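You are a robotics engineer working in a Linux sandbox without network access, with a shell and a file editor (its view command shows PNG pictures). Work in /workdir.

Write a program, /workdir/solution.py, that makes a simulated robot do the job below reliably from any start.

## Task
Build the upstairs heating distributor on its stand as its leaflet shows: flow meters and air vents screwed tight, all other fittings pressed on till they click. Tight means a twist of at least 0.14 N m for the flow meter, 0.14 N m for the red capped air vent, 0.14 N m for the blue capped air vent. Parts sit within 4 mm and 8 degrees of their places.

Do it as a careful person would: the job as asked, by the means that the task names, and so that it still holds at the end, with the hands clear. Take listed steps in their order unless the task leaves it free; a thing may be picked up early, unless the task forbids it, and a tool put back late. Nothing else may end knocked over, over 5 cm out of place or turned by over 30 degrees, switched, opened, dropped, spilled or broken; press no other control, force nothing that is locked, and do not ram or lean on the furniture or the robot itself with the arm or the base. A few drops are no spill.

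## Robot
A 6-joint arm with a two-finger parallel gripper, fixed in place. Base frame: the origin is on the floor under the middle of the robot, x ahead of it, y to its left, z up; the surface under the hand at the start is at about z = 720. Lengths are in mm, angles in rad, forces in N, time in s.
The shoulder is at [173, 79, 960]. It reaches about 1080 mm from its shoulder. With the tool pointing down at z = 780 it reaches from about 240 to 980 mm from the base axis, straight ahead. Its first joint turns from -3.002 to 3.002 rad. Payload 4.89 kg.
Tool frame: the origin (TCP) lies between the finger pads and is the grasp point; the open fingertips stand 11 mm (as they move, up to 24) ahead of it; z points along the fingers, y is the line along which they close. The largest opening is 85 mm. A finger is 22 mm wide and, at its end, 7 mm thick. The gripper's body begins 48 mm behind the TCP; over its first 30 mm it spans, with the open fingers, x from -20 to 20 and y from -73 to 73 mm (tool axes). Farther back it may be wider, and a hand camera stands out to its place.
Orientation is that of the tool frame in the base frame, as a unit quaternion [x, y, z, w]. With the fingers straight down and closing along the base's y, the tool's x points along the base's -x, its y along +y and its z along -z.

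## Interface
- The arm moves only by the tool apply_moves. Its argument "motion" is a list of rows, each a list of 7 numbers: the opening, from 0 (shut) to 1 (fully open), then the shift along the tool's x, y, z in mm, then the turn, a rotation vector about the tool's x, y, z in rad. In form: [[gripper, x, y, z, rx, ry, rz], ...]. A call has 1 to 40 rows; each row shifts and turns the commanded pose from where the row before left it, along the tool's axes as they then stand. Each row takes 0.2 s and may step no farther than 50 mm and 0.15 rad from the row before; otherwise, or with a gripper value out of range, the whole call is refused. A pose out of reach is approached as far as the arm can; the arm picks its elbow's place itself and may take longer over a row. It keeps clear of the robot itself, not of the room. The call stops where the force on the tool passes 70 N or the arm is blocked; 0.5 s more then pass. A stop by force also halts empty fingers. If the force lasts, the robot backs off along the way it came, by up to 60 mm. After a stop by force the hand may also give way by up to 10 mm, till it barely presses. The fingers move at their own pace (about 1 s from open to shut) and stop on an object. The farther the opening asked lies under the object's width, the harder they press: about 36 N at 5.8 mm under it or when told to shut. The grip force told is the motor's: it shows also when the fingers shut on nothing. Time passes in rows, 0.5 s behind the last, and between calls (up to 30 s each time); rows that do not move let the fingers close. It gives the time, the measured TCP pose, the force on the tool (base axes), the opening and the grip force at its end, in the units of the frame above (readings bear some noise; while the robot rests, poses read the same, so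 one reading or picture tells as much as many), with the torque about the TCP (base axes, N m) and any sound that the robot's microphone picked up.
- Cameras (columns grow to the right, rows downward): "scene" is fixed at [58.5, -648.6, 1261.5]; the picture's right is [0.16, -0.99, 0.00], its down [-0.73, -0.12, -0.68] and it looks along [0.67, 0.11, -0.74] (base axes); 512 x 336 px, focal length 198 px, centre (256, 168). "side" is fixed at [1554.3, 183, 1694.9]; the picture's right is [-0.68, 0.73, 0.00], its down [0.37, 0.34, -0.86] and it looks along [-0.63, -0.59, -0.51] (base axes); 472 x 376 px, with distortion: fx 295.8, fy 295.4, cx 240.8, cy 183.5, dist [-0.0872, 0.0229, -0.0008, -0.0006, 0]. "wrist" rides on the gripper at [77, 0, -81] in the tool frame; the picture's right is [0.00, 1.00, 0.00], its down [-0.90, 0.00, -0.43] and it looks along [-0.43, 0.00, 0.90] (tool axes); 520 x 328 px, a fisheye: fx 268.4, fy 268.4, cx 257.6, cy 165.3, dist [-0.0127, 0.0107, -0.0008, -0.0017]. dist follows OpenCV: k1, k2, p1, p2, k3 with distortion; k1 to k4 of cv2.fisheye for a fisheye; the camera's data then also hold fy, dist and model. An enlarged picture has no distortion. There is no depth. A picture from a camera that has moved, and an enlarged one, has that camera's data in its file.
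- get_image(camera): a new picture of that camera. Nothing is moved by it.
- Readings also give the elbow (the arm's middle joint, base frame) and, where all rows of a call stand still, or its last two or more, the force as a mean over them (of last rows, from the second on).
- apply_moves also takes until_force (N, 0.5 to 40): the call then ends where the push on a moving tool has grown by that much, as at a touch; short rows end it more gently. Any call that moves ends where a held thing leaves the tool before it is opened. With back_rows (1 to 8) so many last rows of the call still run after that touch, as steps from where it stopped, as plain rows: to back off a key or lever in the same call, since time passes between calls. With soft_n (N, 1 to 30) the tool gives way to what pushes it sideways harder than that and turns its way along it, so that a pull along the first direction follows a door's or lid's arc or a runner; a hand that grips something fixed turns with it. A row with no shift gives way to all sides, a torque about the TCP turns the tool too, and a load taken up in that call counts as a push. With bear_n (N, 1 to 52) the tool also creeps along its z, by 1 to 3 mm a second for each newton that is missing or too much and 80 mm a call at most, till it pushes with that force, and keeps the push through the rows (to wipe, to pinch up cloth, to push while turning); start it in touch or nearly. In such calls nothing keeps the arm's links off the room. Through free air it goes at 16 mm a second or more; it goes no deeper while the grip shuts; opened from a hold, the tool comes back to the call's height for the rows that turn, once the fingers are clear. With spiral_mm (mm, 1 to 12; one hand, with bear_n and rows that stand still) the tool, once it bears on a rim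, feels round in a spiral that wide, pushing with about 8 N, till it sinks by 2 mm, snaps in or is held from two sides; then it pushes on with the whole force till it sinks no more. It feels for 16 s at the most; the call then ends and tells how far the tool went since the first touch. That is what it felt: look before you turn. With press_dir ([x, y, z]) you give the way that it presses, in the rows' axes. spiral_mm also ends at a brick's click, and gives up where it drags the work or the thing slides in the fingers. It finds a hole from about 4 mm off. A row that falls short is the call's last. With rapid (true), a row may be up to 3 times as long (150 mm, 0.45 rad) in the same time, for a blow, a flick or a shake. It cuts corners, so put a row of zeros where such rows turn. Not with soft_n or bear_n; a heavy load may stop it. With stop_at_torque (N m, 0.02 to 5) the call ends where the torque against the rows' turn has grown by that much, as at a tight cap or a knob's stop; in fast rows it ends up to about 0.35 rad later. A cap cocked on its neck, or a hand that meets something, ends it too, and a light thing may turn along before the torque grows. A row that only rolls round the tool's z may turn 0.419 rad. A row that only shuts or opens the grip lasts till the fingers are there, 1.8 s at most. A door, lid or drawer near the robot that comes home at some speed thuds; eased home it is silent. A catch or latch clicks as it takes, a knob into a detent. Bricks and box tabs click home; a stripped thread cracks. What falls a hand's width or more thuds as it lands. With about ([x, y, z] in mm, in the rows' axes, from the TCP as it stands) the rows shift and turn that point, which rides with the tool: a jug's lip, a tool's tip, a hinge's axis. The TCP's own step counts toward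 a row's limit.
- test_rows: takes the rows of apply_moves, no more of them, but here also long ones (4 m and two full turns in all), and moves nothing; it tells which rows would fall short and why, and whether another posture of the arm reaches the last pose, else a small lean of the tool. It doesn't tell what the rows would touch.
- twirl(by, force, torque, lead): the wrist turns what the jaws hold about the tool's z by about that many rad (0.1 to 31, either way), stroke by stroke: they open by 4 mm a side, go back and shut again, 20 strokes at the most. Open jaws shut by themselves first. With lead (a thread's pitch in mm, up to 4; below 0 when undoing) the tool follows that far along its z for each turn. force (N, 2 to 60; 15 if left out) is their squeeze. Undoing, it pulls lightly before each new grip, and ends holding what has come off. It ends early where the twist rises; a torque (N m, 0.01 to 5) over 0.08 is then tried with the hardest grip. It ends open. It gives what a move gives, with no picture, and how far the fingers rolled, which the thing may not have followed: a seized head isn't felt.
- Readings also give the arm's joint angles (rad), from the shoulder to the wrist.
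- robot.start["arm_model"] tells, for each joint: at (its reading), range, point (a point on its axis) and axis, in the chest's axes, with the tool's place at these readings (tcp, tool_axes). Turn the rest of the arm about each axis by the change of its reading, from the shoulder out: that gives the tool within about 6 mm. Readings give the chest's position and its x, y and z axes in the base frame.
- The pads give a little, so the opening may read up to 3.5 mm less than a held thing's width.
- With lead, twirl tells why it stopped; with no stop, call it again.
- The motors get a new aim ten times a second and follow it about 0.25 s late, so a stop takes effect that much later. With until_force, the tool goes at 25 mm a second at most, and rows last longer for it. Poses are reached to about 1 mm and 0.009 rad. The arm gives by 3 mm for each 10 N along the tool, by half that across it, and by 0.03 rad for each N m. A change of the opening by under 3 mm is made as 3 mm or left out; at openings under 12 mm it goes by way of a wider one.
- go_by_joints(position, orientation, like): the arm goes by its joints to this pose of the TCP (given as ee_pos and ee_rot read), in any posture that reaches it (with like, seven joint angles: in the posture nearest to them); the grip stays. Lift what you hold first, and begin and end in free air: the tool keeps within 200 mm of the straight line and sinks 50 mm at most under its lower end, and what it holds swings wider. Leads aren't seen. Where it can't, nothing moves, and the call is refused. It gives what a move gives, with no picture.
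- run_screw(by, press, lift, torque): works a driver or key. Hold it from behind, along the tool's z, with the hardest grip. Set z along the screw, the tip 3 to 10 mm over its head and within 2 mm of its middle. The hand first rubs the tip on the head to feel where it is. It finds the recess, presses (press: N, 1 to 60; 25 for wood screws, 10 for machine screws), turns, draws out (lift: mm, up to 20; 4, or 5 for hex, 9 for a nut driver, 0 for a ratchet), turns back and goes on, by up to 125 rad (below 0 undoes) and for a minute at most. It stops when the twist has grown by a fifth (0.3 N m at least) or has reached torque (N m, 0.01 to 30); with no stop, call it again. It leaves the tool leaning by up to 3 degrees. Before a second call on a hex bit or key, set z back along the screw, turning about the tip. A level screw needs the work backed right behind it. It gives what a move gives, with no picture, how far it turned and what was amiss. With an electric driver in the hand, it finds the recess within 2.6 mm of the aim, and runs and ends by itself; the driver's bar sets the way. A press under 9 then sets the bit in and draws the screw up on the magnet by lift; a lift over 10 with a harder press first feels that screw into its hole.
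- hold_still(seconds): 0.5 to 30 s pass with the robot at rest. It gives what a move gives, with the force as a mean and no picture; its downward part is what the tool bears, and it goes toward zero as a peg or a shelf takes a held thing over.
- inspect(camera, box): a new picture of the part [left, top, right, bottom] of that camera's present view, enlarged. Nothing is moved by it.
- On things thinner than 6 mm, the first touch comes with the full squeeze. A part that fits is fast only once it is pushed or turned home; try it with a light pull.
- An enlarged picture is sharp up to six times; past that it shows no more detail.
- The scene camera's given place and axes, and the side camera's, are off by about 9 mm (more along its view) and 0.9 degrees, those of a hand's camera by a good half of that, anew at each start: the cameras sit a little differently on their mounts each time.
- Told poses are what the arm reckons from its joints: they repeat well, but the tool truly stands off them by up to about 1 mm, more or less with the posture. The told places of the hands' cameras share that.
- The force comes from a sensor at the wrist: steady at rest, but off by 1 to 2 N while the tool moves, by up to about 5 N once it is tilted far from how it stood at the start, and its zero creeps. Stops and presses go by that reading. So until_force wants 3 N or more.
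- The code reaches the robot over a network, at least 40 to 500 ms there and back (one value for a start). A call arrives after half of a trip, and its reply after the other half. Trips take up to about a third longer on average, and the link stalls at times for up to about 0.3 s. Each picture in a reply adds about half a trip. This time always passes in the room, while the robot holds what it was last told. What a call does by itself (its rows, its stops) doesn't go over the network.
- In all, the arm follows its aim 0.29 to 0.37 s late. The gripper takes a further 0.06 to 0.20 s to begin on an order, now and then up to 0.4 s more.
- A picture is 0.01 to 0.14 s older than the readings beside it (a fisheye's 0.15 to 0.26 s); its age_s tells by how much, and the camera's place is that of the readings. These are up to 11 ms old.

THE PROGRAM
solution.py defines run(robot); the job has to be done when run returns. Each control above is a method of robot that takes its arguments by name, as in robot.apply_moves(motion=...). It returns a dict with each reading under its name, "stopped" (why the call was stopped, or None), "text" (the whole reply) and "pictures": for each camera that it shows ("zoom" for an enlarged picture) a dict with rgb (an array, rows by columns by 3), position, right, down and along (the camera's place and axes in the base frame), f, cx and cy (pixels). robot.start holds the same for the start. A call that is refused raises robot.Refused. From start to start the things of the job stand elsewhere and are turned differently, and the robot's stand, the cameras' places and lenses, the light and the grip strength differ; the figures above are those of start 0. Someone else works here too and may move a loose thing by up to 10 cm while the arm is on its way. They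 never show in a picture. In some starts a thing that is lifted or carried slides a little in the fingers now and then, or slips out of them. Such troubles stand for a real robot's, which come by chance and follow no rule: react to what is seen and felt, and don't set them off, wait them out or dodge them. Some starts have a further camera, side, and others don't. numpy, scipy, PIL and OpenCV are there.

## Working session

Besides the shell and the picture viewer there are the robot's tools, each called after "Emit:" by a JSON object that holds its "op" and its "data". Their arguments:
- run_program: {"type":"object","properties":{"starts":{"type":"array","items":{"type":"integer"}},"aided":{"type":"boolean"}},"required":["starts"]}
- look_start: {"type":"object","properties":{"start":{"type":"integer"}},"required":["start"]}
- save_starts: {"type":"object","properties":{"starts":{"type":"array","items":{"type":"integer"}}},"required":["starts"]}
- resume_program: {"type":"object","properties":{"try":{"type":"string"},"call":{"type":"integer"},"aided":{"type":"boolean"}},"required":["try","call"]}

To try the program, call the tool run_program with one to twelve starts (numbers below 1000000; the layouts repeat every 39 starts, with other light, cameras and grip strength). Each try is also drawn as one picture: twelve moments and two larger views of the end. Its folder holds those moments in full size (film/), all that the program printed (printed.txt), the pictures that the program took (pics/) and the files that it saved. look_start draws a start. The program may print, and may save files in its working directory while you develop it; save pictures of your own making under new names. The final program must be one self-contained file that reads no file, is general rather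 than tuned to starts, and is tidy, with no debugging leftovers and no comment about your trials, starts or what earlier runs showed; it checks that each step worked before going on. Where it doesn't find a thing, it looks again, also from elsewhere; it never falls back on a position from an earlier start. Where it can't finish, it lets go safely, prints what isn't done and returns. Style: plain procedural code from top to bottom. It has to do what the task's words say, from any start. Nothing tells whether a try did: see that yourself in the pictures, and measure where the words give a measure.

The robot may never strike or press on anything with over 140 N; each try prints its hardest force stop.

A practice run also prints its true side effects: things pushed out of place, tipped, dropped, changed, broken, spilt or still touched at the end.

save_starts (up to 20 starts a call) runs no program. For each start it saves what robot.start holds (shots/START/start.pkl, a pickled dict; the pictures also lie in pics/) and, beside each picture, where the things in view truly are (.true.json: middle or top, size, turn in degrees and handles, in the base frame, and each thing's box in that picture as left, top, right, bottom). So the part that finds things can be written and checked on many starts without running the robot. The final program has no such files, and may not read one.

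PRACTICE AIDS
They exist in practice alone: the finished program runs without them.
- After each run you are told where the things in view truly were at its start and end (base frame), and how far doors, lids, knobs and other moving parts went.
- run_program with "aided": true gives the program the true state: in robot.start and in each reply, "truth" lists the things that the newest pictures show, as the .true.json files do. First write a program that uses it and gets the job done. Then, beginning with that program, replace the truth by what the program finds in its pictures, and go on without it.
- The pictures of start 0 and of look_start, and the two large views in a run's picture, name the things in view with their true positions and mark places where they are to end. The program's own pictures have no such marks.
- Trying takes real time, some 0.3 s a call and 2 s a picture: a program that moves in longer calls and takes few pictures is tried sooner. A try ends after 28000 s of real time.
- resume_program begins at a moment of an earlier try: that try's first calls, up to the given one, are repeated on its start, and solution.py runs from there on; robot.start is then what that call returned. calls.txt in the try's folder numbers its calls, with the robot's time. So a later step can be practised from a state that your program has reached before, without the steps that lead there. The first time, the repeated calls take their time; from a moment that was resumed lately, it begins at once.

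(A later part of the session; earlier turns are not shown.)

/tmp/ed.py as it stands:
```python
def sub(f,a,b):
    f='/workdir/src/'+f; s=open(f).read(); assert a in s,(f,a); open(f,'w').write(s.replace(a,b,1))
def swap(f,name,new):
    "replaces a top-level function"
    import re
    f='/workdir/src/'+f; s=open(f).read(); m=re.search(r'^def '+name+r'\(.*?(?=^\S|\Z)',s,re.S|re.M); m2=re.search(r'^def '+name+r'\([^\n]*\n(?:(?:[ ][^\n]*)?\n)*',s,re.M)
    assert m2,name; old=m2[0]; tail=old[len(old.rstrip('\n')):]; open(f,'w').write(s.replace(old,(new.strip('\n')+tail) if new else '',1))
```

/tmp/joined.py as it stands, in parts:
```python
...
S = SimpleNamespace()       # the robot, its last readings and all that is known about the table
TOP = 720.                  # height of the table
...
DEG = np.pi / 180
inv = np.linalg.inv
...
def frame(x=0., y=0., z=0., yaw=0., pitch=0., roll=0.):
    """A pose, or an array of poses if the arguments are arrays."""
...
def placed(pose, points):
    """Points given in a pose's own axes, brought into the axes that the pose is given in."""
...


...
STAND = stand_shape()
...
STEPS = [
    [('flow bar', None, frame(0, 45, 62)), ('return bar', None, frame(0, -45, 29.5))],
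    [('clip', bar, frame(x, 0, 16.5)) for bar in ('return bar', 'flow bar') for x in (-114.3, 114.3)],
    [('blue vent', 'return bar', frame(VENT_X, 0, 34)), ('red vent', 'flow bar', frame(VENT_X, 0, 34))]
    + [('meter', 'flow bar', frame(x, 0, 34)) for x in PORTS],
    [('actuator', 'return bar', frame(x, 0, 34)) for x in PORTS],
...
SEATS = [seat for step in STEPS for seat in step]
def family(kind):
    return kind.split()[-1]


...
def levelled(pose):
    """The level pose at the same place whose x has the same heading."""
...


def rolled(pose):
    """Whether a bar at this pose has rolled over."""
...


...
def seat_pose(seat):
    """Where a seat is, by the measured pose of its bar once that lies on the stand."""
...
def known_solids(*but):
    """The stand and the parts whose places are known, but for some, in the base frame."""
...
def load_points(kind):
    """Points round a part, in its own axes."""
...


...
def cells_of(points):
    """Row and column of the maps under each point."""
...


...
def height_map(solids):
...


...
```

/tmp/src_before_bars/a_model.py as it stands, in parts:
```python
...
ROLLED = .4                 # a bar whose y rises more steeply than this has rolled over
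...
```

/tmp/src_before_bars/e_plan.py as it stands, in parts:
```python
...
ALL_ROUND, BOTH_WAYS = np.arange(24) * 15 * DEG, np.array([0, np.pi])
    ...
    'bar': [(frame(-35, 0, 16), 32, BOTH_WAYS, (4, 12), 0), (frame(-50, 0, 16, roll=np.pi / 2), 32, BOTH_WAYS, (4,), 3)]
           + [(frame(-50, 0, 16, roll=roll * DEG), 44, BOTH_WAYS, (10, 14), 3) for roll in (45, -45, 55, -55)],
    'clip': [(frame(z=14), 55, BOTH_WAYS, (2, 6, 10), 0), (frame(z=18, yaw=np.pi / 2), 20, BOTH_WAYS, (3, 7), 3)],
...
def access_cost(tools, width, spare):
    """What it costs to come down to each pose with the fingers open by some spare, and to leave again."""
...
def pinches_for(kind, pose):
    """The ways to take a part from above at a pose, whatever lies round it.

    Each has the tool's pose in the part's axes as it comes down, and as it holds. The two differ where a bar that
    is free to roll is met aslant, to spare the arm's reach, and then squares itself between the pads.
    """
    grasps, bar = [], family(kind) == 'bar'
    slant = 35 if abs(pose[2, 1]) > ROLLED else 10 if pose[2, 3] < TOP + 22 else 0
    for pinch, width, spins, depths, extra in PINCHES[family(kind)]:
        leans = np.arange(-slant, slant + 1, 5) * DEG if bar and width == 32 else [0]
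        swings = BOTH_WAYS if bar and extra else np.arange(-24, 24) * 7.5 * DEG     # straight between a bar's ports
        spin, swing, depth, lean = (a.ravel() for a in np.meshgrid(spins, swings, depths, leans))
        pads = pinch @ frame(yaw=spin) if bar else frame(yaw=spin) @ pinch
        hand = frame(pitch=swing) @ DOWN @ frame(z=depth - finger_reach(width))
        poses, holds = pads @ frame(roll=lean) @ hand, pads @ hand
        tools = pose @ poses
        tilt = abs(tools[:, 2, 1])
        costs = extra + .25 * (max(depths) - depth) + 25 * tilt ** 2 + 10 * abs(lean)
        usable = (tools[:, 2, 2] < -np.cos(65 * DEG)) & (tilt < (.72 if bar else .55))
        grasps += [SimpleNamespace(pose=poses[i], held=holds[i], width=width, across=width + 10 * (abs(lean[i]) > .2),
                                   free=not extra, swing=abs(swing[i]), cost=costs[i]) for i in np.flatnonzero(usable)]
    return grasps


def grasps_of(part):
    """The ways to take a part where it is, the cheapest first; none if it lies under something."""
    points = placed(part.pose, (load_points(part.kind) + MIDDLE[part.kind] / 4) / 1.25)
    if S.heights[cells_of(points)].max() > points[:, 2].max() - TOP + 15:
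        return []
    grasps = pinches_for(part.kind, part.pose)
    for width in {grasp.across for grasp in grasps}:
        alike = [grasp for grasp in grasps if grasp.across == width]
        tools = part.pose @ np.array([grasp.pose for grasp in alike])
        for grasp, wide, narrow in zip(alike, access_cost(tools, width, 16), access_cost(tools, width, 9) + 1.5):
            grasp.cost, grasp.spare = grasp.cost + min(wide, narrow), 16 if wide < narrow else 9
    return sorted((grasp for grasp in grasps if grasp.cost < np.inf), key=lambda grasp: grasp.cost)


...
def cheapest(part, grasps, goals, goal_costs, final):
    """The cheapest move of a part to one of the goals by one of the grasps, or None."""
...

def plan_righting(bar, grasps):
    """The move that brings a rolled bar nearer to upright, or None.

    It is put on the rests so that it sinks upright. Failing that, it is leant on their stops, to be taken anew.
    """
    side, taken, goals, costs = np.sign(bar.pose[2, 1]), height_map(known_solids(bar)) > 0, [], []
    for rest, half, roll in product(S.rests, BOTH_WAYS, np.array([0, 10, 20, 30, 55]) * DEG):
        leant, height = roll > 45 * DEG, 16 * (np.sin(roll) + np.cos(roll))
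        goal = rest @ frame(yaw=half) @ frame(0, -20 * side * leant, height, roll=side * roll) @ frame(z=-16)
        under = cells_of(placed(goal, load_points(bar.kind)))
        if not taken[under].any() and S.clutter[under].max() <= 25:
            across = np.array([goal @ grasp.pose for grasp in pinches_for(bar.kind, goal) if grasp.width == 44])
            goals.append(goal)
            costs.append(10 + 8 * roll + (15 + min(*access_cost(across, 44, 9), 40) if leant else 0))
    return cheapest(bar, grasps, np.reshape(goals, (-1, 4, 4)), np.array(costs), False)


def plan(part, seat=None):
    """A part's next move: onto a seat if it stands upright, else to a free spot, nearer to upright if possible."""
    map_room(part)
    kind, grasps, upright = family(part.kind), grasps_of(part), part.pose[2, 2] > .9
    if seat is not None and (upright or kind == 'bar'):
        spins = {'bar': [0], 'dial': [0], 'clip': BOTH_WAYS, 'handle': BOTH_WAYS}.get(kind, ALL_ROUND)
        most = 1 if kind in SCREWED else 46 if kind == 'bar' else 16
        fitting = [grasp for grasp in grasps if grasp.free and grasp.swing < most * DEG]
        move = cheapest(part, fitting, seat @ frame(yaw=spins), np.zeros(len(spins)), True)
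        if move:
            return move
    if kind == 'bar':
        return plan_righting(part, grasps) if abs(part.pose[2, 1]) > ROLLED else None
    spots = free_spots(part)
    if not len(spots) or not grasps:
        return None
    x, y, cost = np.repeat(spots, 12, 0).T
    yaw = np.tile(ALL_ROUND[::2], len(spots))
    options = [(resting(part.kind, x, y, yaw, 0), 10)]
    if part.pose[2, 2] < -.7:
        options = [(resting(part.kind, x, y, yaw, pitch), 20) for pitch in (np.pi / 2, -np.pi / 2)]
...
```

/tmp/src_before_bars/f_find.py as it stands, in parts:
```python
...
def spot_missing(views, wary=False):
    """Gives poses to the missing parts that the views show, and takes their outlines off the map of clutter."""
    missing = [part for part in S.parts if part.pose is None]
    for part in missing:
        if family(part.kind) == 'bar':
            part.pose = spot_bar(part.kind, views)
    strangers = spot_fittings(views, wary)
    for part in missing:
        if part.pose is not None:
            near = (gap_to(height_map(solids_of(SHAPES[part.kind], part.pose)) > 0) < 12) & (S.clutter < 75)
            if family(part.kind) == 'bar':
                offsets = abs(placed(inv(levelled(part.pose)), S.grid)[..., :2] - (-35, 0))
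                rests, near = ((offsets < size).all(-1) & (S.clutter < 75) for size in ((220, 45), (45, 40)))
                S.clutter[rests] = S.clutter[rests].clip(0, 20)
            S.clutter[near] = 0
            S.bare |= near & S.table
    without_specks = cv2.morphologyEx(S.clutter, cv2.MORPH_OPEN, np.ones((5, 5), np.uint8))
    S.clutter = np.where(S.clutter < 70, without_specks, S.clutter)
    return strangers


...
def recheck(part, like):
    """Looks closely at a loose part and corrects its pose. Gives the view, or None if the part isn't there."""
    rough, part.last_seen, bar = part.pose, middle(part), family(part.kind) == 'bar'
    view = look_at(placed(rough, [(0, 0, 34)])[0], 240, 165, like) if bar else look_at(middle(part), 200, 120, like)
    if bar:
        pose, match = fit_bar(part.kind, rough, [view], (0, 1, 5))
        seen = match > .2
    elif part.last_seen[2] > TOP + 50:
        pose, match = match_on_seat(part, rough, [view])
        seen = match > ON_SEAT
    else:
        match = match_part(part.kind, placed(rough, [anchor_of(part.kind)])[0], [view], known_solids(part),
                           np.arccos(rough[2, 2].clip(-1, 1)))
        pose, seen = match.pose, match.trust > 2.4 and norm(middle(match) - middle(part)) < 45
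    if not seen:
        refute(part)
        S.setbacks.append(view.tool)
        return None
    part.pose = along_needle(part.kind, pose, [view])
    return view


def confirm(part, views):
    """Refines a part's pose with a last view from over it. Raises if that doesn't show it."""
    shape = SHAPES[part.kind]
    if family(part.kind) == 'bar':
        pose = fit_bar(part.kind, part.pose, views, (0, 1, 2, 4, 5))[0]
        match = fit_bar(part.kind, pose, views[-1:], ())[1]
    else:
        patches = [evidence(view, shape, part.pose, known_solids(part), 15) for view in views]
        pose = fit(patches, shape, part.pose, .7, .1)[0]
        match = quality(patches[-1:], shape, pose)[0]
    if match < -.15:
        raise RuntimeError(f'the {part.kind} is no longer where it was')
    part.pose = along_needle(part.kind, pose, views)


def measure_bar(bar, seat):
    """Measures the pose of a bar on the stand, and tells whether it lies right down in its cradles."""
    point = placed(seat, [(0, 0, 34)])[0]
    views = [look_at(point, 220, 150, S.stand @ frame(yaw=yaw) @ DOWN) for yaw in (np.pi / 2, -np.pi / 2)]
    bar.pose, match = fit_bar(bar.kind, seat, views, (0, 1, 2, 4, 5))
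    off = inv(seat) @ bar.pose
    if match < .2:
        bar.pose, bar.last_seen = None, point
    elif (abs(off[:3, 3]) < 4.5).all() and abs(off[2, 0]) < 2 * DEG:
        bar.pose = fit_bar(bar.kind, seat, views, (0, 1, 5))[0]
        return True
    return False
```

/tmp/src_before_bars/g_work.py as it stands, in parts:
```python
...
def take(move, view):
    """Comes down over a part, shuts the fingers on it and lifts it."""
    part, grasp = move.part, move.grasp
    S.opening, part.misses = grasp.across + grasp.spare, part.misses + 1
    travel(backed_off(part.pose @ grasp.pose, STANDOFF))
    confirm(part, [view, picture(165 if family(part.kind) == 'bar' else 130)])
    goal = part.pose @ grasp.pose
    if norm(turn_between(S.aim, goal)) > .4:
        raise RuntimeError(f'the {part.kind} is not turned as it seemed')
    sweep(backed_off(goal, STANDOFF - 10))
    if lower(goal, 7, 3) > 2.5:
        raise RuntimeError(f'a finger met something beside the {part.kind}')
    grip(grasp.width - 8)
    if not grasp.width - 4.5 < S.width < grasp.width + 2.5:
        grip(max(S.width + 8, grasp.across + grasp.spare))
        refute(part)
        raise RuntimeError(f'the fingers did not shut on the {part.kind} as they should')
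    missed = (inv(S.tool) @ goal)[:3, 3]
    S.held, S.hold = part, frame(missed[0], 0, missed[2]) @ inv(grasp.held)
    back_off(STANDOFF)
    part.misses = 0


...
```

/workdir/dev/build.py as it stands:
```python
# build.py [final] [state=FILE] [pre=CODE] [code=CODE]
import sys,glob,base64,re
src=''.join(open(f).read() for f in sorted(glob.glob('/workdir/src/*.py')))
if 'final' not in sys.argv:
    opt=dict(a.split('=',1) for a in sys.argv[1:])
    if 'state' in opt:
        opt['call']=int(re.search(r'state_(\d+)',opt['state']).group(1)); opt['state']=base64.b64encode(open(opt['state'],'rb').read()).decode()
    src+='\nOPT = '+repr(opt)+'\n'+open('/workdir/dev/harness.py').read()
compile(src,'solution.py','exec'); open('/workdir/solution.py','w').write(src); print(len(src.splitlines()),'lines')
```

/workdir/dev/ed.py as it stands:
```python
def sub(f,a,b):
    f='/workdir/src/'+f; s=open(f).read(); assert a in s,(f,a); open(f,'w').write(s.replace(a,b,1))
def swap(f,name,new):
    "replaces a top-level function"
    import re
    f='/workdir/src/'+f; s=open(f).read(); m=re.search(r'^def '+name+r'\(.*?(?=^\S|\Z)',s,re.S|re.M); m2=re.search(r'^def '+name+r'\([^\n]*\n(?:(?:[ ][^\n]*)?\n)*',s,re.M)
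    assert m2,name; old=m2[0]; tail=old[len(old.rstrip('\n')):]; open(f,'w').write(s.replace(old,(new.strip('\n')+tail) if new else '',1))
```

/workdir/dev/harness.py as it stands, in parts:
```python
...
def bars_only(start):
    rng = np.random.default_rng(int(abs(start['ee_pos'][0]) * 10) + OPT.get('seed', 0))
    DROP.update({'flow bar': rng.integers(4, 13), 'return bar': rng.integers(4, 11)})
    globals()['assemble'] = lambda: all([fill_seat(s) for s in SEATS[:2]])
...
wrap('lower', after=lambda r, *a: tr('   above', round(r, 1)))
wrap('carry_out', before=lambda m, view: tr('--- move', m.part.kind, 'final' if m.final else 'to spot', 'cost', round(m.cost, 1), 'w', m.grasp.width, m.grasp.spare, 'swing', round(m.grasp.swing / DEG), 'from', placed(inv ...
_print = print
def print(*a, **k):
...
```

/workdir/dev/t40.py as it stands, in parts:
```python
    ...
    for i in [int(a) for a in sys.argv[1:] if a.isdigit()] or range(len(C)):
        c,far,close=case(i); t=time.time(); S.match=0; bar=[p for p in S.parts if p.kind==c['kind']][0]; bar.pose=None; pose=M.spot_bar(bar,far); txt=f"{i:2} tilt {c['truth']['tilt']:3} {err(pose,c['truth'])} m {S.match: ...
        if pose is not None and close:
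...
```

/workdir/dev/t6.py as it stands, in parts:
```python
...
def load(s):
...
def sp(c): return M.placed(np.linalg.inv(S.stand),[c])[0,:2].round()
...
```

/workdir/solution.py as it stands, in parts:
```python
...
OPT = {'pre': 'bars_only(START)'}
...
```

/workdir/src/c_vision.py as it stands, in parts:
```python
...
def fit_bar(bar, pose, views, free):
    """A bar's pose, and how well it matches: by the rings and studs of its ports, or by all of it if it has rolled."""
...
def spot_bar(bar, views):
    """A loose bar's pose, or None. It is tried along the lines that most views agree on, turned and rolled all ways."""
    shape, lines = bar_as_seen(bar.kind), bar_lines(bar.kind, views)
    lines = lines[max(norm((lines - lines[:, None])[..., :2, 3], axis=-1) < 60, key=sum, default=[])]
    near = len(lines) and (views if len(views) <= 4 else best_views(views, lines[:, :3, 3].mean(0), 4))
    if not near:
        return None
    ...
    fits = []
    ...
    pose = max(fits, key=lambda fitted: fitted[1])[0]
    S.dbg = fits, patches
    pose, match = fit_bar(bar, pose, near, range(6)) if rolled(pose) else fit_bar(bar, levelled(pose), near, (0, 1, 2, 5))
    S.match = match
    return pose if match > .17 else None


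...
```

```bash
cd /workdir && cat > /tmp/e1.py <<'E'
import sys; sys.path.insert(0,'dev')
from ed import *
sub('c_vision.py','''    S.dbg = fits, patches
    pose, match = fit_bar(bar, pose, near, range(6)) if rolled(pose) else fit_bar(bar, levelled(pose), near, (0, 1, 2, 5))
    S.match = match
''','''    pose, match = fit_bar(bar, pose if rolled(pose) else levelled(pose), near, (0, 1, 2, 5))
''')
sub('f_find.py','spot_bar(part.kind, views)','spot_bar(part, views)')
sub('f_find.py','fit_bar(part.kind, rough,','fit_bar(part, rough,')
sub('f_find.py','fit_bar(part.kind, part.pose,','fit_bar(part, part.pose,')
sub('f_find.py','fit_bar(part.kind, pose,','fit_bar(part, pose,')
sub('f_find.py','fit_bar(bar.kind, seat,','fit_bar(bar, seat,')
sub('f_find.py','fit_bar(bar.kind, seat,','fit_bar(bar, seat,')
sub('e_plan.py','''           + [(frame(-50, 0, 16, roll=roll * DEG), 44, BOTH_WAYS, (10, 14), 3) for roll in (45, -45, 55, -55)],''',
'''           + [(frame(-50, 0, 16, roll=side * roll * DEG), 44, BOTH_WAYS, (5, 9, 13), 3 + abs(roll - 45) / 5)
              for side in (1, -1) for roll in (37, 45, 51, 57)],''')
sub('e_plan.py','slant = 35 if abs(pose[2, 1]) > ROLLED else 10','slant = 20 if rolled(pose) else 10')
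sub('e_plan.py','25 * tilt ** 2 + 10 * abs(lean)','25 * tilt ** 2 + 10 * abs(lean) + 30 * lean ** 2')
sub('e_plan.py','across=width + 10 * (abs(lean[i]) > .2),','across=width + 30 * abs(lean[i]),')
sub('e_plan.py','''    if S.heights[cells_of(points)].max() > points[:, 2].max() - TOP + 15:''','''    if family(part.kind) != 'bar' and S.heights[cells_of(points)].max() > points[:, 2].max() - TOP + 15:''')
swap('e_plan.py','plan_righting','''
def plan_righting(bar, grasps):
    """The move that brings a rolled bar nearer to upright, or None.

    It is put on the rests so that it sinks upright. Failing that, it is leant on their stops or propped in a free
    cradle, to be taken anew across its corners.
    """
    side, taken, goals, costs = np.sign(bar.pose[2, 1]), height_map(known_solids(bar)[len(STAND):]), [], []
    stances = [(0, 16, 0), (0, 18, 10), (0, 20, 20), (0, 21.5, 30), (-20, 22, 55), (-20, 22, 65)]   # y, z and roll
    places = [*product(S.rests, stances), *product(map(seat_pose, STEPS[0]), [(0, 36, 45), (0, 36, 52)])]
    for (support, (y, z, roll)), half in product(places, BOTH_WAYS):
        goal = support @ frame(yaw=half) @ frame(0, side * y, z, roll=side * roll * DEG) @ frame(z=-16)
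        under = cells_of(placed(goal, load_points(bar.kind)))
        if taken[under].max() < support[2, 3] - TOP and S.clutter[under].max() <= 25:
            corners = [grasp for grasp in pinches_for(bar.kind, goal) if grasp.width == 44]
            onward = access_cost(goal @ [grasp.pose for grasp in corners], 44, 9) + [grasp.cost for grasp in corners]
            goals.append(goal)
            costs.append(roll / 7 + (25 + min(*onward, 50) if roll > 30 else 10))
    return cheapest(bar, grasps, np.reshape(goals, (-1, 4, 4)), np.array(costs), False)
''')
sub('e_plan.py','if abs(part.pose[2, 1]) > ROLLED else None','if rolled(part.pose) else None')
sub('e_plan.py',"""    if seat is not None and (upright or kind == 'bar'):""","""    if seat is not None and (upright or kind == 'bar'):""")
sub('g_work.py','S.width < grasp.width + 2.5:','S.width < grasp.across + 2.5:')
sub('../dev/t40.py',"S.match=0; ","")
sub('../dev/t40.py'," m {S.match:.2f}","")
sub('../dev/harness.py',"'w', m.grasp.width, m.grasp.spare,","'w', m.grasp.width, m.grasp.spare, *(['across', round(m.grasp.across), 'roll', [round(np.degrees(np.arctan2(p[2, 1], p[2, 2]))) for p in (m.part.pose, m.goal)], 'r', round(np.degrees(np.arccos(-m.grasp.pose[2, 2].clip(-1, 1))))] if 'bar' in m.part.kind else []),")
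E
python /tmp/e1.py; grep -n "ROLLED" src/*.py dev/*.py | head; cat > dev/t41.py <<'E'
# dry run of the righting of a fallen bar over layouts and landings
import sys; sys.path.insert(0,'dev')
from t12 import *
F=M.frame
LAND={'b-64':(-97,20,-64),'b118':(-99,22,118),'r90':(-150,28,90),'r-90':(-150,28,-90),'o65':(-232,34,65),'mid':(0,33,-90),'prop':(None,32.3,47),'prop-':(None,32.3,-47)}
def chain(bar,seat):
    txt=''
    for k in range(4):
        q=abs(M.placed(np.linalg.inv(M.levelled(bar.pose)),S.grid)[...,:2]-(-35,0)); S.clutter[(q<(45,40)).all(-1)&(S.clutter<75)]=0
        m=M.plan(bar,M.seat_pose(seat))
        if not m: return txt+'X'
        r=np.degrees(np.arccos(-m.grasp.pose[2,2].clip(-1,1))); roll=np.degrees(np.arccos(m.goal[2,2].clip(-1,1)))
        if m.final: return txt+f'={m.cost:.0f}'
        y=sp(m.goal[:3,3])[1]; txt+=f"{r:.0f}>{'c' if y>-80 else 'r'}{roll:.0f}({m.cost:.0f}) "
        axis=m.goal@F(z=16); sg=np.sign(m.goal[2,1]); L=M.levelled(axis)
        if roll<35: L[2,3]=M.TOP+12; bar.pose=L
        elif y>-80: bar.pose=L@F(z=-3.7,roll=sg*47*M.DEG)@F(z=-16)
        else: bar.pose=L@F(roll=sg*max(roll,61)*M.DEG)@F(z=-16)
    return txt+'LOOP'
for s in sys.argv[1:]:
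  for i in (0,1):
    txt=f'{s} {"flow" if i==0 else "return"}: '
    for name,(y,z,roll) in LAND.items():
        load(s); bars=S.parts[:2]; S.rests=[b.pose for b in bars]; seat=M.SEATS[i]
        if (name=='o65' and i==0) or (name=='mid' and i==1): continue
        for b in bars:
            q=M.placed(np.linalg.inv(b.pose),S.grid); S.clutter[(abs(q[...,1])<45)&(q[...,0]>-260)&(q[...,0]<195)&(abs(abs(q[...,0])-102)>14)&(S.clutter<70)]=0
        if i: bars[0].pose=M.seat_pose(M.SEATS[0]); bars[0].fitted=True
        bars[i].pose=(M.seat_pose(seat)@F(z=z) if y is None else S.stand@F(0,y,z))@F(roll=roll*M.DEG)@F(z=-16)
        txt+=f'| {name} '+chain(bars[i],seat)+' '
    print(txt,flush=True)
E
(python dev/t41.py 0 1 5 13 17 > /tmp/a.txt 2>&1 & python dev/t41.py 8 15 20 30 35 > /tmp/b.txt 2>&1; wait); cat /tmp/a.txt /tmp/b.txt
```

```text
0 flow: | b-64 85>c45(43) =12 | b118 95>c45(44) =13 | r90 90>c45(39) =13 | r-90 90>c45(38) =12 | mid 90>c45(38) =12 | prop =12 | prop- =14 
0 return: | b-64 85>c45(43) 45>r20(16) =0 | b118 95>r30(25) =0 | r90 90>r30(20) =0 | r-90 57>r30(29) =0 | o65 45>r10(18) =0 | prop =12 | prop- 45>r20(16) =0 
1 flow: | b-64 85>c45(43) =13 | b118 95>c45(44) =13 | r90 90>c45(39) =13 | r-90 90>c45(38) =13 | mid 90>c45(38) =13 | prop =12 | prop- =13 
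1 return: | b-64 85>r55(47) 80>r55(48) 80>r55(48) 80>r55(48) LOOP | b118 95>r55(46) 51>r20(18) =0 | r90 90>r55(41) 51>r20(18) =0 | r-90 57>r30(31) =0 | o65 85>r55(45) 51>r20(18) =0 | prop =12 | prop- 45>r10(16) =0 
5 flow: | b-64 85>c45(43) =15 | b118 95>c45(44) =14 | r90 90>c45(39) =14 | r-90 57>r30(29) =2 | mid 90>c45(38) =15 | prop =12 | prop- =15 
5 return: | b-64 85>c52(44) 45>r10(16) =0 | b118 95>r55(46) 57>r30(20) =0 | r90 90>r55(41) 57>r30(20) =0 | r-90 57>r20(30) =0 | o65 57>r30(21) =0 | prop =12 | prop- 45>r10(16) =0 
13 flow: | b-64 85>c45(43) =13 | b118 95>c45(44) =13 | r90 90>c45(39) =13 | r-90 57>r30(29) =2 | mid 90>c45(38) =13 | prop =12 | prop- =13 
13 return: | b-64 X | b118 95>r55(46) 51>r20(18) =0 | r90 90>r55(41) 51>r20(18) =0 | r-90 57>r30(31) =0 | o65 85>r55(45) 51>r20(18) =0 | prop =12 | prop- 45>r20(17) =0 
17 flow: | b-64 80>c52(44) =14 | b118 100>c52(45) =13 | r90 90>c52(40) =13 | r-90 57>r30(29) =2 | mid 90>c52(40) =14 | prop =12 | prop- =14 
17 return: | b-64 80>r55(78) 57>r30(26) =0 | b118 100>r55(46) 57>r30(20) =0 | r90 90>r55(41) 57>r30(20) =0 | r-90 57>r30(31) =0 | o65 85>r55(45) 57>r30(20) =0 | prop =13 | prop- 45>r20(17) =0 
8 flow: | b-64 85>c45(43) =13 | b118 95>c45(44) =13 | r90 90>c45(39) =13 | r-90 57>r30(29) =2 | mid 90>c45(38) =13 | prop =12 | prop- =13 
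8 return: | b-64 85>r65(48) =24 | b118 95>c52(45) 45>r20(17) =0 | r90 90>c52(40) 45>r20(17) =0 | r-90 57>r30(31) =0 | o65 57>r30(21) =0 | prop =12 | prop- 45>r20(17) =0 
15 flow: | b-64 85>c45(43) =17 | b118 95>c45(44) =15 | r90 90>c45(39) =15 | r-90 57>r30(29) =0 | mid 90>c45(38) =17 | prop =12 | prop- =17 
15 return: | b-64 85>c52(44) 45>r20(16) =0 | b118 95>c52(45) 45>r20(17) =0 | r90 90>c52(40) 45>r20(17) =0 | r-90 57>r30(31) =0 | o65 85>c52(44) 45>r20(17) =0 | prop =12 | prop- 45>r20(16) =0 
20 flow: | b-64 80>c52(44) =13 | b118 100>c52(45) =13 | r90 90>c52(40) =13 | r-90 57>r30(29) =2 | mid 90>c52(40) =13 | prop =12 | prop- =13 
20 return: | b-64 80>r55(47) 80>r55(48) 80>r55(48) 80>r55(48) LOOP | b118 100>r55(47) 57>r30(21) =0 | r90 90>r55(42) 57>r30(21) =0 | r-90 57>r30(31) =0 | o65 85>r55(46) 57>r30(21) =0 | prop =13 | prop- 45>r10(17) =4 
30 flow: | b-64 80>c52(44) =14 | b118 105>c52(46) =14 | r90 90>c52(40) =14 | r-90 57>r30(29) =3 | mid 90>c52(40) =14 | prop =12 | prop- =14 
30 return: | b-64 80>r55(48) 80>r55(48) 80>r55(48) 80>r55(48) LOOP | b118 105>r55(48) 57>r30(21) =0 | r90 90>r55(42) 57>r30(21) =0 | r-90 57>r30(31) =0 | o65 85>r55(46) 57>r30(21) =0 | prop =13 | prop- 45>r20(17) =0 
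35 flow: | b-64 85>c45(43) =13 | b118 95>c45(44) =13 | r90 90>c45(39) =13 | r-90 57>r30(29) =2 | mid 90>c45(38) =13 | prop =12 | prop- =13 
35 return: | b-64 85>r55(46) 57>r30(20) =0 | b118 95>r55(46) 51>r20(18) =0 | r90 90>r55(41) 51>r20(18) =0 | r-90 57>r30(31) =0 | o65 85>r55(45) 51>r20(18) =0 | prop =12 | prop- 45>r20(17) =0 
```

```bash
cd /workdir && cat > /tmp/e1.py <<'E'
import sys; sys.path.insert(0,'dev')
from ed import *
swap('e_plan.py','plan_righting','''
def plan_righting(bar, grasps):
    """The move that brings a rolled bar nearer to upright, or None.

    It is put on the rests so that it sinks upright. Failing that, it is leant on their stops or propped in a free
    cradle, to be taken anew across its corners. A stance is its axis' y and z, its roll, and the roll it settles at.
    """
    on_rests = [(0, 16, 0, 0), (0, 18, 10, 0), (0, 20, 20, 0), (0, 21, 30, 0), (-20, 22, 55, 63), (-20, 22, 65, 67)]
    stances = [*product(S.rests, on_rests), *product(map(seat_pose, STEPS[0]), [(0, 36, 45, 47), (0, 36, 52, 47)])]
    side, taken, goals, costs = np.sign(bar.pose[2, 1]), height_map(known_solids(bar)[len(STAND):]), [], []
    for (support, (y, z, *rolls)), half in product(stances, BOTH_WAYS):
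        put, settled = support @ frame(yaw=half) @ frame(0, side * y, z, roll=side * DEG * np.array(rolls)) @ frame(z=-16)
        under = cells_of(placed(put, load_points(bar.kind)))
        if taken[under].max() < support[2, 3] - TOP and S.clutter[under].max() <= 25:
            across = [grasp for grasp in pinches_for(bar.kind, settled) if grasp.width == 44]
            onward = access_cost(settled @ [grasp.pose for grasp in across], 44, 9) + [grasp.cost for grasp in across]
            goals.append(put)
            costs.append(rolls[0] / 7 + (25 + min(*onward, 50) if rolled(settled) else 10))
    return cheapest(bar, grasps, np.reshape(goals, (-1, 4, 4)), np.array(costs), False)
''')
sub('../dev/harness.py',"OPT.get('seed', 0)","int(OPT.get('seed', 0))")
E
python /tmp/e1.py; (python dev/t41.py 1 13 > /tmp/a.txt 2>&1 & python dev/t41.py 20 30  > /tmp/b.txt 2>&1; wait); cat /tmp/a.txt /tmp/b.txt; cat dev/reg.sh; sed -n 1,40p dev/t7.py
```

```text
1 flow: | b-64 85>c45(43) =13 | b118 95>c45(44) =13 | r90 90>c45(39) =13 | r-90 90>c45(38) =13 | mid 90>c45(38) =13 | prop =12 | prop- =13 
1 return: | b-64 85>r55(92) 80>r55(92) 80>r55(92) 80>r55(92) LOOP | b118 95>r55(48) 51>r20(18) =0 | r90 90>r55(43) 51>r20(18) =0 | r-90 57>r30(31) =0 | o65 85>r55(47) 51>r20(18) =0 | prop =12 | prop- 45>r10(16) =0 
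13 flow: | b-64 85>c45(43) =13 | b118 95>c45(44) =13 | r90 90>c45(39) =13 | r-90 57>r30(29) =2 | mid 90>c45(38) =13 | prop =12 | prop- =13 
13 return: | b-64 X | b118 95>r55(48) 51>r20(18) =0 | r90 90>r55(43) 51>r20(18) =0 | r-90 57>r30(31) =0 | o65 85>r55(47) 51>r20(18) =0 | prop =12 | prop- 45>r20(17) =0 
20 flow: | b-64 80>c52(44) =13 | b118 100>c52(45) =13 | r90 90>c52(40) =13 | r-90 57>r30(29) =2 | mid 90>c52(39) =13 | prop =12 | prop- =13 
20 return: | b-64 80>r55(92) 80>r55(92) 80>r55(92) 80>r55(92) LOOP | b118 100>r55(53) 57>r30(21) =0 | r90 90>r55(48) 57>r30(21) =0 | r-90 57>r30(31) =0 | o65 85>r55(52) 57>r30(21) =0 | prop =13 | prop- 45>r10(17) =4 
30 flow: | b-64 80>c52(44) =14 | b118 105>c52(46) =14 | r90 90>c52(40) =14 | r-90 57>r30(29) =3 | mid 90>c52(39) =14 | prop =12 | prop- =14 
30 return: | b-64 80>r55(92) 80>r55(93) 80>r55(93) 80>r55(93) LOOP | b118 105>r55(53) 57>r30(21) =0 | r90 90>r55(47) 57>r30(21) =0 | r-90 57>r30(31) =0 | o65 85>r55(52) 57>r30(21) =0 | prop =13 | prop- 45>r20(17) =0 
cd /workdir; (python dev/t7.py runs/022_start{35,37,17,20,21} runs/014_start{1,10,11} runs/017_start{4,6} > /tmp/o1.txt &  python dev/t7.py runs/019_start{0,2,3,8,9,13} runs/014_start5 runs/022_start{29,23,30} > /tmp/o2.txt; wait) 2>&1 | tail -3; cat /tmp/o1.txt /tmp/o2.txt | sed 's/np.float64//g; s/True calib.*//; s/runs.//; s/odd \[\]//; s/err \[[^]]*\] min trust//' | cut -c1-150 | tr '\n' ' ' | sed 's/ 0\([12]\)/\n0\1/g; s/  */ /g'
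# survey vision on logged runs: t7.py folder...   (saves the state for planning tests)
import sys; sys.path.insert(0,'dev')
from off import *
import os
cv2.setNumThreads(1)
def kind_of(name):
    if 'handle' in name: return name.split()[0]+' handle'
    return NAMES[name]
def survey(folder):
    V=views_of(folder); S.tint=None; S.mount_fix=np.eye(4); S.held=None; S.refuted=[]; S.stand=None; T={}; Q=[]; E=[]
    for v in V:
        v.paints=M.paints_of(v.rgb,v.lens[0,0]/(v.told[2,3]-720))
        if 'find_stand' in v.who and S.stand is None: S.stand=M.spot_stand(v); first=v is V[0]
        if 'scan' in v.who or 'find_stand' in v.who:
            for x in v.truth or []: T[x['name'],tuple(x['centre'])]=x
    T=list(T.values()); V=[v for v in V if 'scan' in v.who][:19]; res=M.calibrate(V)
    S.stand=M.fit([M.evidence(v,M.STAND,S.stand,[],25) for v in V[-5:]],M.STAND,S.stand,2,.1)[0]
    S.parts=[types.SimpleNamespace(kind=k,pose=None,last_seen=None,fitted=False) for st in M.STEPS for k,_,_ in st]
    M.lay_grid(); M.map_clutter(V); M.map_leaflets(); D=[]; mp=M.match_part; M.match_part=lambda *a:(D.append(mp(*a)),D[-1])[1]; t=time.time(); rest=M.spot_missing(V); M.match_part=mp; S.refuted=3*rest; D=[m for m in D if any(p.pose is m.pose for p in S.parts) or any((M.middle(m)==c).all() for c in rest)]
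    fb=[x for x in T if x['name']=='flow bar'][0]; e=np.linalg.inv(M.frame(*fb['centre'][:2],720,np.radians(fb['yaw']))@M.frame(34,150))@S.stand
    sp=lambda c:M.placed(np.linalg.inv(S.stand),[c])[0,:2].round()
    print(folder,first,'calib %.2f'%res,'stand',e[:2,3],'%.2f'%np.degrees(e[1,0]),'base',sp(M.SHOULDER),'t %.0f'%(time.time()-t),len(T))
    for p in S.parts:
        if p.pose is None: print('   MISSING',p.kind); continue
        c=M.middle(p); m=[m for m in D if m.pose is p.pose]; tt=[x for x in T if x['name'] in NAMES and kind_of(x['name'])==p.kind or 'handle' in x['name'] and kind_of(x['name'])==p.kind]
        if not tt: Q.append((p.kind[0]+p.kind.split()[1][0],sp(c).tolist(),round(p.pose[2,2]),round(sum(m[0].quality),2))); continue
        x=min(tt,key=lambda x:np.linalg.norm(c[:2]-x['centre'][:2])); ax=p.pose[:3,2] if x['tilt']>45 else p.pose[:3,0]
        dy=(np.degrees(np.arctan2(ax[1],ax[0]))-x['yaw']+180)%360-180; dy=(dy+90)%180-90 if p.kind=='clip' else 0 if 'dial' in p.kind else dy
        tilt=np.degrees(np.arccos(p.pose[2,2].clip(-1,1)))
        E.append((np.linalg.norm((c-x['centre'])[:2]),abs(dy)))
        if np.linalg.norm(c-x['centre'])>(7 if 'bar' in p.kind else 4.5) or min(abs(dy),abs(abs(dy)-90) if x['tilt']>45 else 99)>9 or abs(tilt-x['tilt'])>10 or (m and sum(m[0].quality)<1.2):
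            print(f"   {p.kind:12s} at {sp(c)} err {(c-x['centre']).round(1)} yaw {dy:.0f} tilt {tilt:.0f}/{x['tilt']}",(round(m[0].score),np.array(m[0].quality)) if m else '')
    for m in D:
        if not any(p.pose is m.pose for p in S.parts) and m.trust>2.3: print('   unused',m.kind,sp(M.middle(m)),round(m.trust,2))
    pickle.dump([(m.kind,sp(M.middle(m)),m.score,m.quality,any(p.pose is m.pose for p in S.parts),m.pose[2,2]) for m in D],open('states/D'+folder.split('start')[-1]+'.pkl','wb'))
    print('   err',np.median(E,0),'min trust',min((round(m.trust,2),m.kind) for m in D if any(p.pose is m.pose for p in S.parts)),'odd',[q for q in Q if q[2]!=('d'==q[0][1])])
    S.aim=S.tool=V[-1].tool; S.truth=T
    os.makedirs('states',exist_ok=True); pickle.dump({k:v for k,v in vars(S).items() if k not in('room','heights','grid')},open('states/'+folder.split('start')[-1]+'.pkl','wb'))
if __name__=='__main__':
    for f in sys.argv[1:]: survey(f)
```

```bash
cd /workdir && cat > /tmp/e1.py <<'E'
import sys; sys.path.insert(0,'dev')
from ed import *
sub('e_plan.py','(37, 45, 51, 57)','(37, 45, 51, 57, 63)')
sub('e_plan.py',"""    on_rests = [(0, 16, 0, 0), (0, 18, 10, 0), (0, 20, 20, 0), (0, 21, 30, 0), (-20, 22, 55, 63), (-20, 22, 65, 67)]
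    stances = [*product(S.rests, on_rests), *product(map(seat_pose, STEPS[0]), [(0, 36, 45, 47), (0, 36, 52, 47)])]
""","""    on_rests = [(0, 16 + roll / 6, roll, 0) for roll in (0, 10, 20, 28, 35)] + [(-20, 22, 55, 63), (-20, 22, 65, 67)]
    stances = [*product(S.rests, on_rests), *product(map(seat_pose, STEPS[0]), [(0, 36, 45, 47), (0, 36, 52, 47)])]
""")
sub('e_plan.py',"""        put, settled = support @ frame(yaw=half) @ frame(0, side * y, z, roll=side * DEG * np.array(rolls)) @ frame(z=-16)
""","""        axis = support @ frame(yaw=half) @ frame(0, side * y, z)
        put, settled = axis @ frame(roll=side * DEG * np.array(rolls)) @ frame(z=-16)
""")
sub('../dev/t41.py','if roll<35:','if roll<40:')
E
python /tmp/e1.py; (python dev/t41.py 1 13 > /tmp/a.txt 2>&1 & python dev/t41.py 20 30  > /tmp/b.txt 2>&1; wait); cat /tmp/a.txt /tmp/b.txt | grep return; sh dev/reg.sh
```

```text
1 return: | b-64 63>r28(28) =0 | b118 95>r55(48) 51>r20(18) =0 | r90 90>r55(43) 51>r20(18) =0 | r-90 63>r28(27) =0 | o65 63>r35(22) =0 | prop =12 | prop- 45>r10(16) =0 
13 return: | b-64 63>c45(47) 45>r20(17) =0 | b118 95>r55(48) 51>r20(18) =0 | r90 90>r55(43) 51>r20(18) =0 | r-90 57>r28(31) =0 | o65 63>r28(22) =0 | prop =12 | prop- 45>r20(17) =0 
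20 return: | b-64 63>r35(29) =0 | b118 100>r55(49) 57>r28(20) =0 | r90 90>r55(44) 57>r28(20) =0 | r-90 63>r35(28) =0 | o65 85>r55(48) 57>r28(20) =0 | prop =13 | prop- 45>r10(17) =4 
30 return: | b-64 63>r35(29) =0 | b118 105>r55(50) 57>r28(20) =0 | r90 90>r55(44) 57>r28(20) =0 | r-90 63>r35(28) =0 | o65 85>r55(48) 57>r28(20) =0 | prop =13 | prop- 45>r20(17) =0 
Still running in the background as job /tmp/bash_jobs.1000/548f59614e6e (pid 13331).
```

```bash
tail -n +5 /tmp/bash_jobs.1000/548f59614e6e/stdout; cat /tmp/bash_jobs.1000/548f59614e6e/stderr
```

```text
022_start35 unused red handle [ 450. -209.] 2.69 unused red handle [ 449. -139.] 2.71 ((3.29), 'red dial') 
022_start37 unused red handle [ 451. -209.] 2.63 unused red handle [ 457. -150.] 2.67 unused clip [ -60. -206.] 2.59 ((3.22), 'meter') 
022_start17 unused red handle [ 450. -218.] 2.51 unused red handle [ 456. -149.] 2.7 unused clip [ 144. -206.] 2.63 ((3.34), 'meter') 
022_start20 unused red handle [ 450. -207.] 2.68 unused red handle [ 450. -138.] 2.77 unused clip [ -61. -205.] 2.57 unused clip [ 59. -205.] 2.56 unused clip [ 145. -206.] 2.62 ((3.3), 'actuator') 
022_start21 unused red handle [ 452. -206.] 2.6 unused red handle [ 451. -138.] 2.67 unused clip [ 146. -206.] 2.51 ((2.9), 'clip') 
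014_start1 unused red handle [ 458. -220.] 2.54 unused red handle [ 457. -149.] 2.64 unused clip [ 144. -206.] 2.52 ((3.19), 'blue vent') 
014_start10 unused red handle [ 451. -138.] 2.65 unused clip [ 144. -206.] 2.59 ((3.04), 'meter') 
014_start11 unused red handle [ 451. -207.] 2.63 unused red handle [ 457. -138.] 2.75 ((3.39), 'meter') 
017_start4 unused red handle [ 450. -207.] 2.67 unused red handle [ 450. -148.] 2.83 ((3.37), 'clip') 
017_start6 unused red handle [ 450. -207.] 2.59 unused red handle [ 450. -139.] 2.64 ((3.49), 'meter') 
019_start0 unused red handle [ 450. -209.] 2.59 unused red handle [ 456. -151.] 2.7 ((3.3), 'clip') 
019_start2 unused red handle [ 451. -208.] 2.65 unused red handle [ 457. -139.] 2.76 unused clip [ -66. -205.] 2.54 unused clip [ 60. -205.] 2.56 ((3.45), 'clip') 
019_start3 unused red handle [ 451. -207.] 2.59 unused red handle [ 455. -138.] 2.69 ((3.29), 'clip') 
019_start8 unused red handle [ 451. -207.] 2.59 unused red handle [ 457. -150.] 2.71 ((3.45), 'clip') odd [('rh', [-243.0, 92.0], 1, (1.78))]
019_start9 unused red handle [ 451. -208.] 2.63 unused red handle [ 451. -138.] 2.68 ((3.24), 'red dial') 
019_start13 unused red handle [ 450. -207.] 2.56 unused red handle [ 451. -137.] 2.67 unused clip [ -59. -205.] 2.59 unused clip [ 144. -206.] 2.58 ((3.19), 'red dial') 
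014_start5 unused red handle [ 456. -208.] 2.64 unused red handle [ 457. -137.] 2.73 unused clip [ 139. -206.] 2.54 ((3.13), 'clip') 
022_start29 unused red handle [ 457. -219.] 2.6 ((2.75), 'meter') 
022_start23 unused red handle [ 450. -207.] 2.63 unused red handle [ 456. -139.] 2.76 unused clip [ -58. -205.] 2.52 ((3.3), 'clip') 
022_start30 unused red handle [ 452. -207.] 2.65 unused red handle [ 451. -137.] 2.7 ((3.59), 'meter') 
```

```bash
cd /workdir && python - <<'E'
import sys; sys.path.insert(0,'dev')
from ed import *
sub('../dev/harness.py',"DROP.update({'flow bar': rng.integers(4, 13), 'return bar': rng.integers(4, 11)})","DROP.update([[('flow bar', rng.integers(5, 13)), ('return bar', rng.integers(5, 11))][int(rng.random() < .6)]])")
E
python dev/build.py 'pre=bars_only(START)' seed=1
```

```text
1950 lines
```

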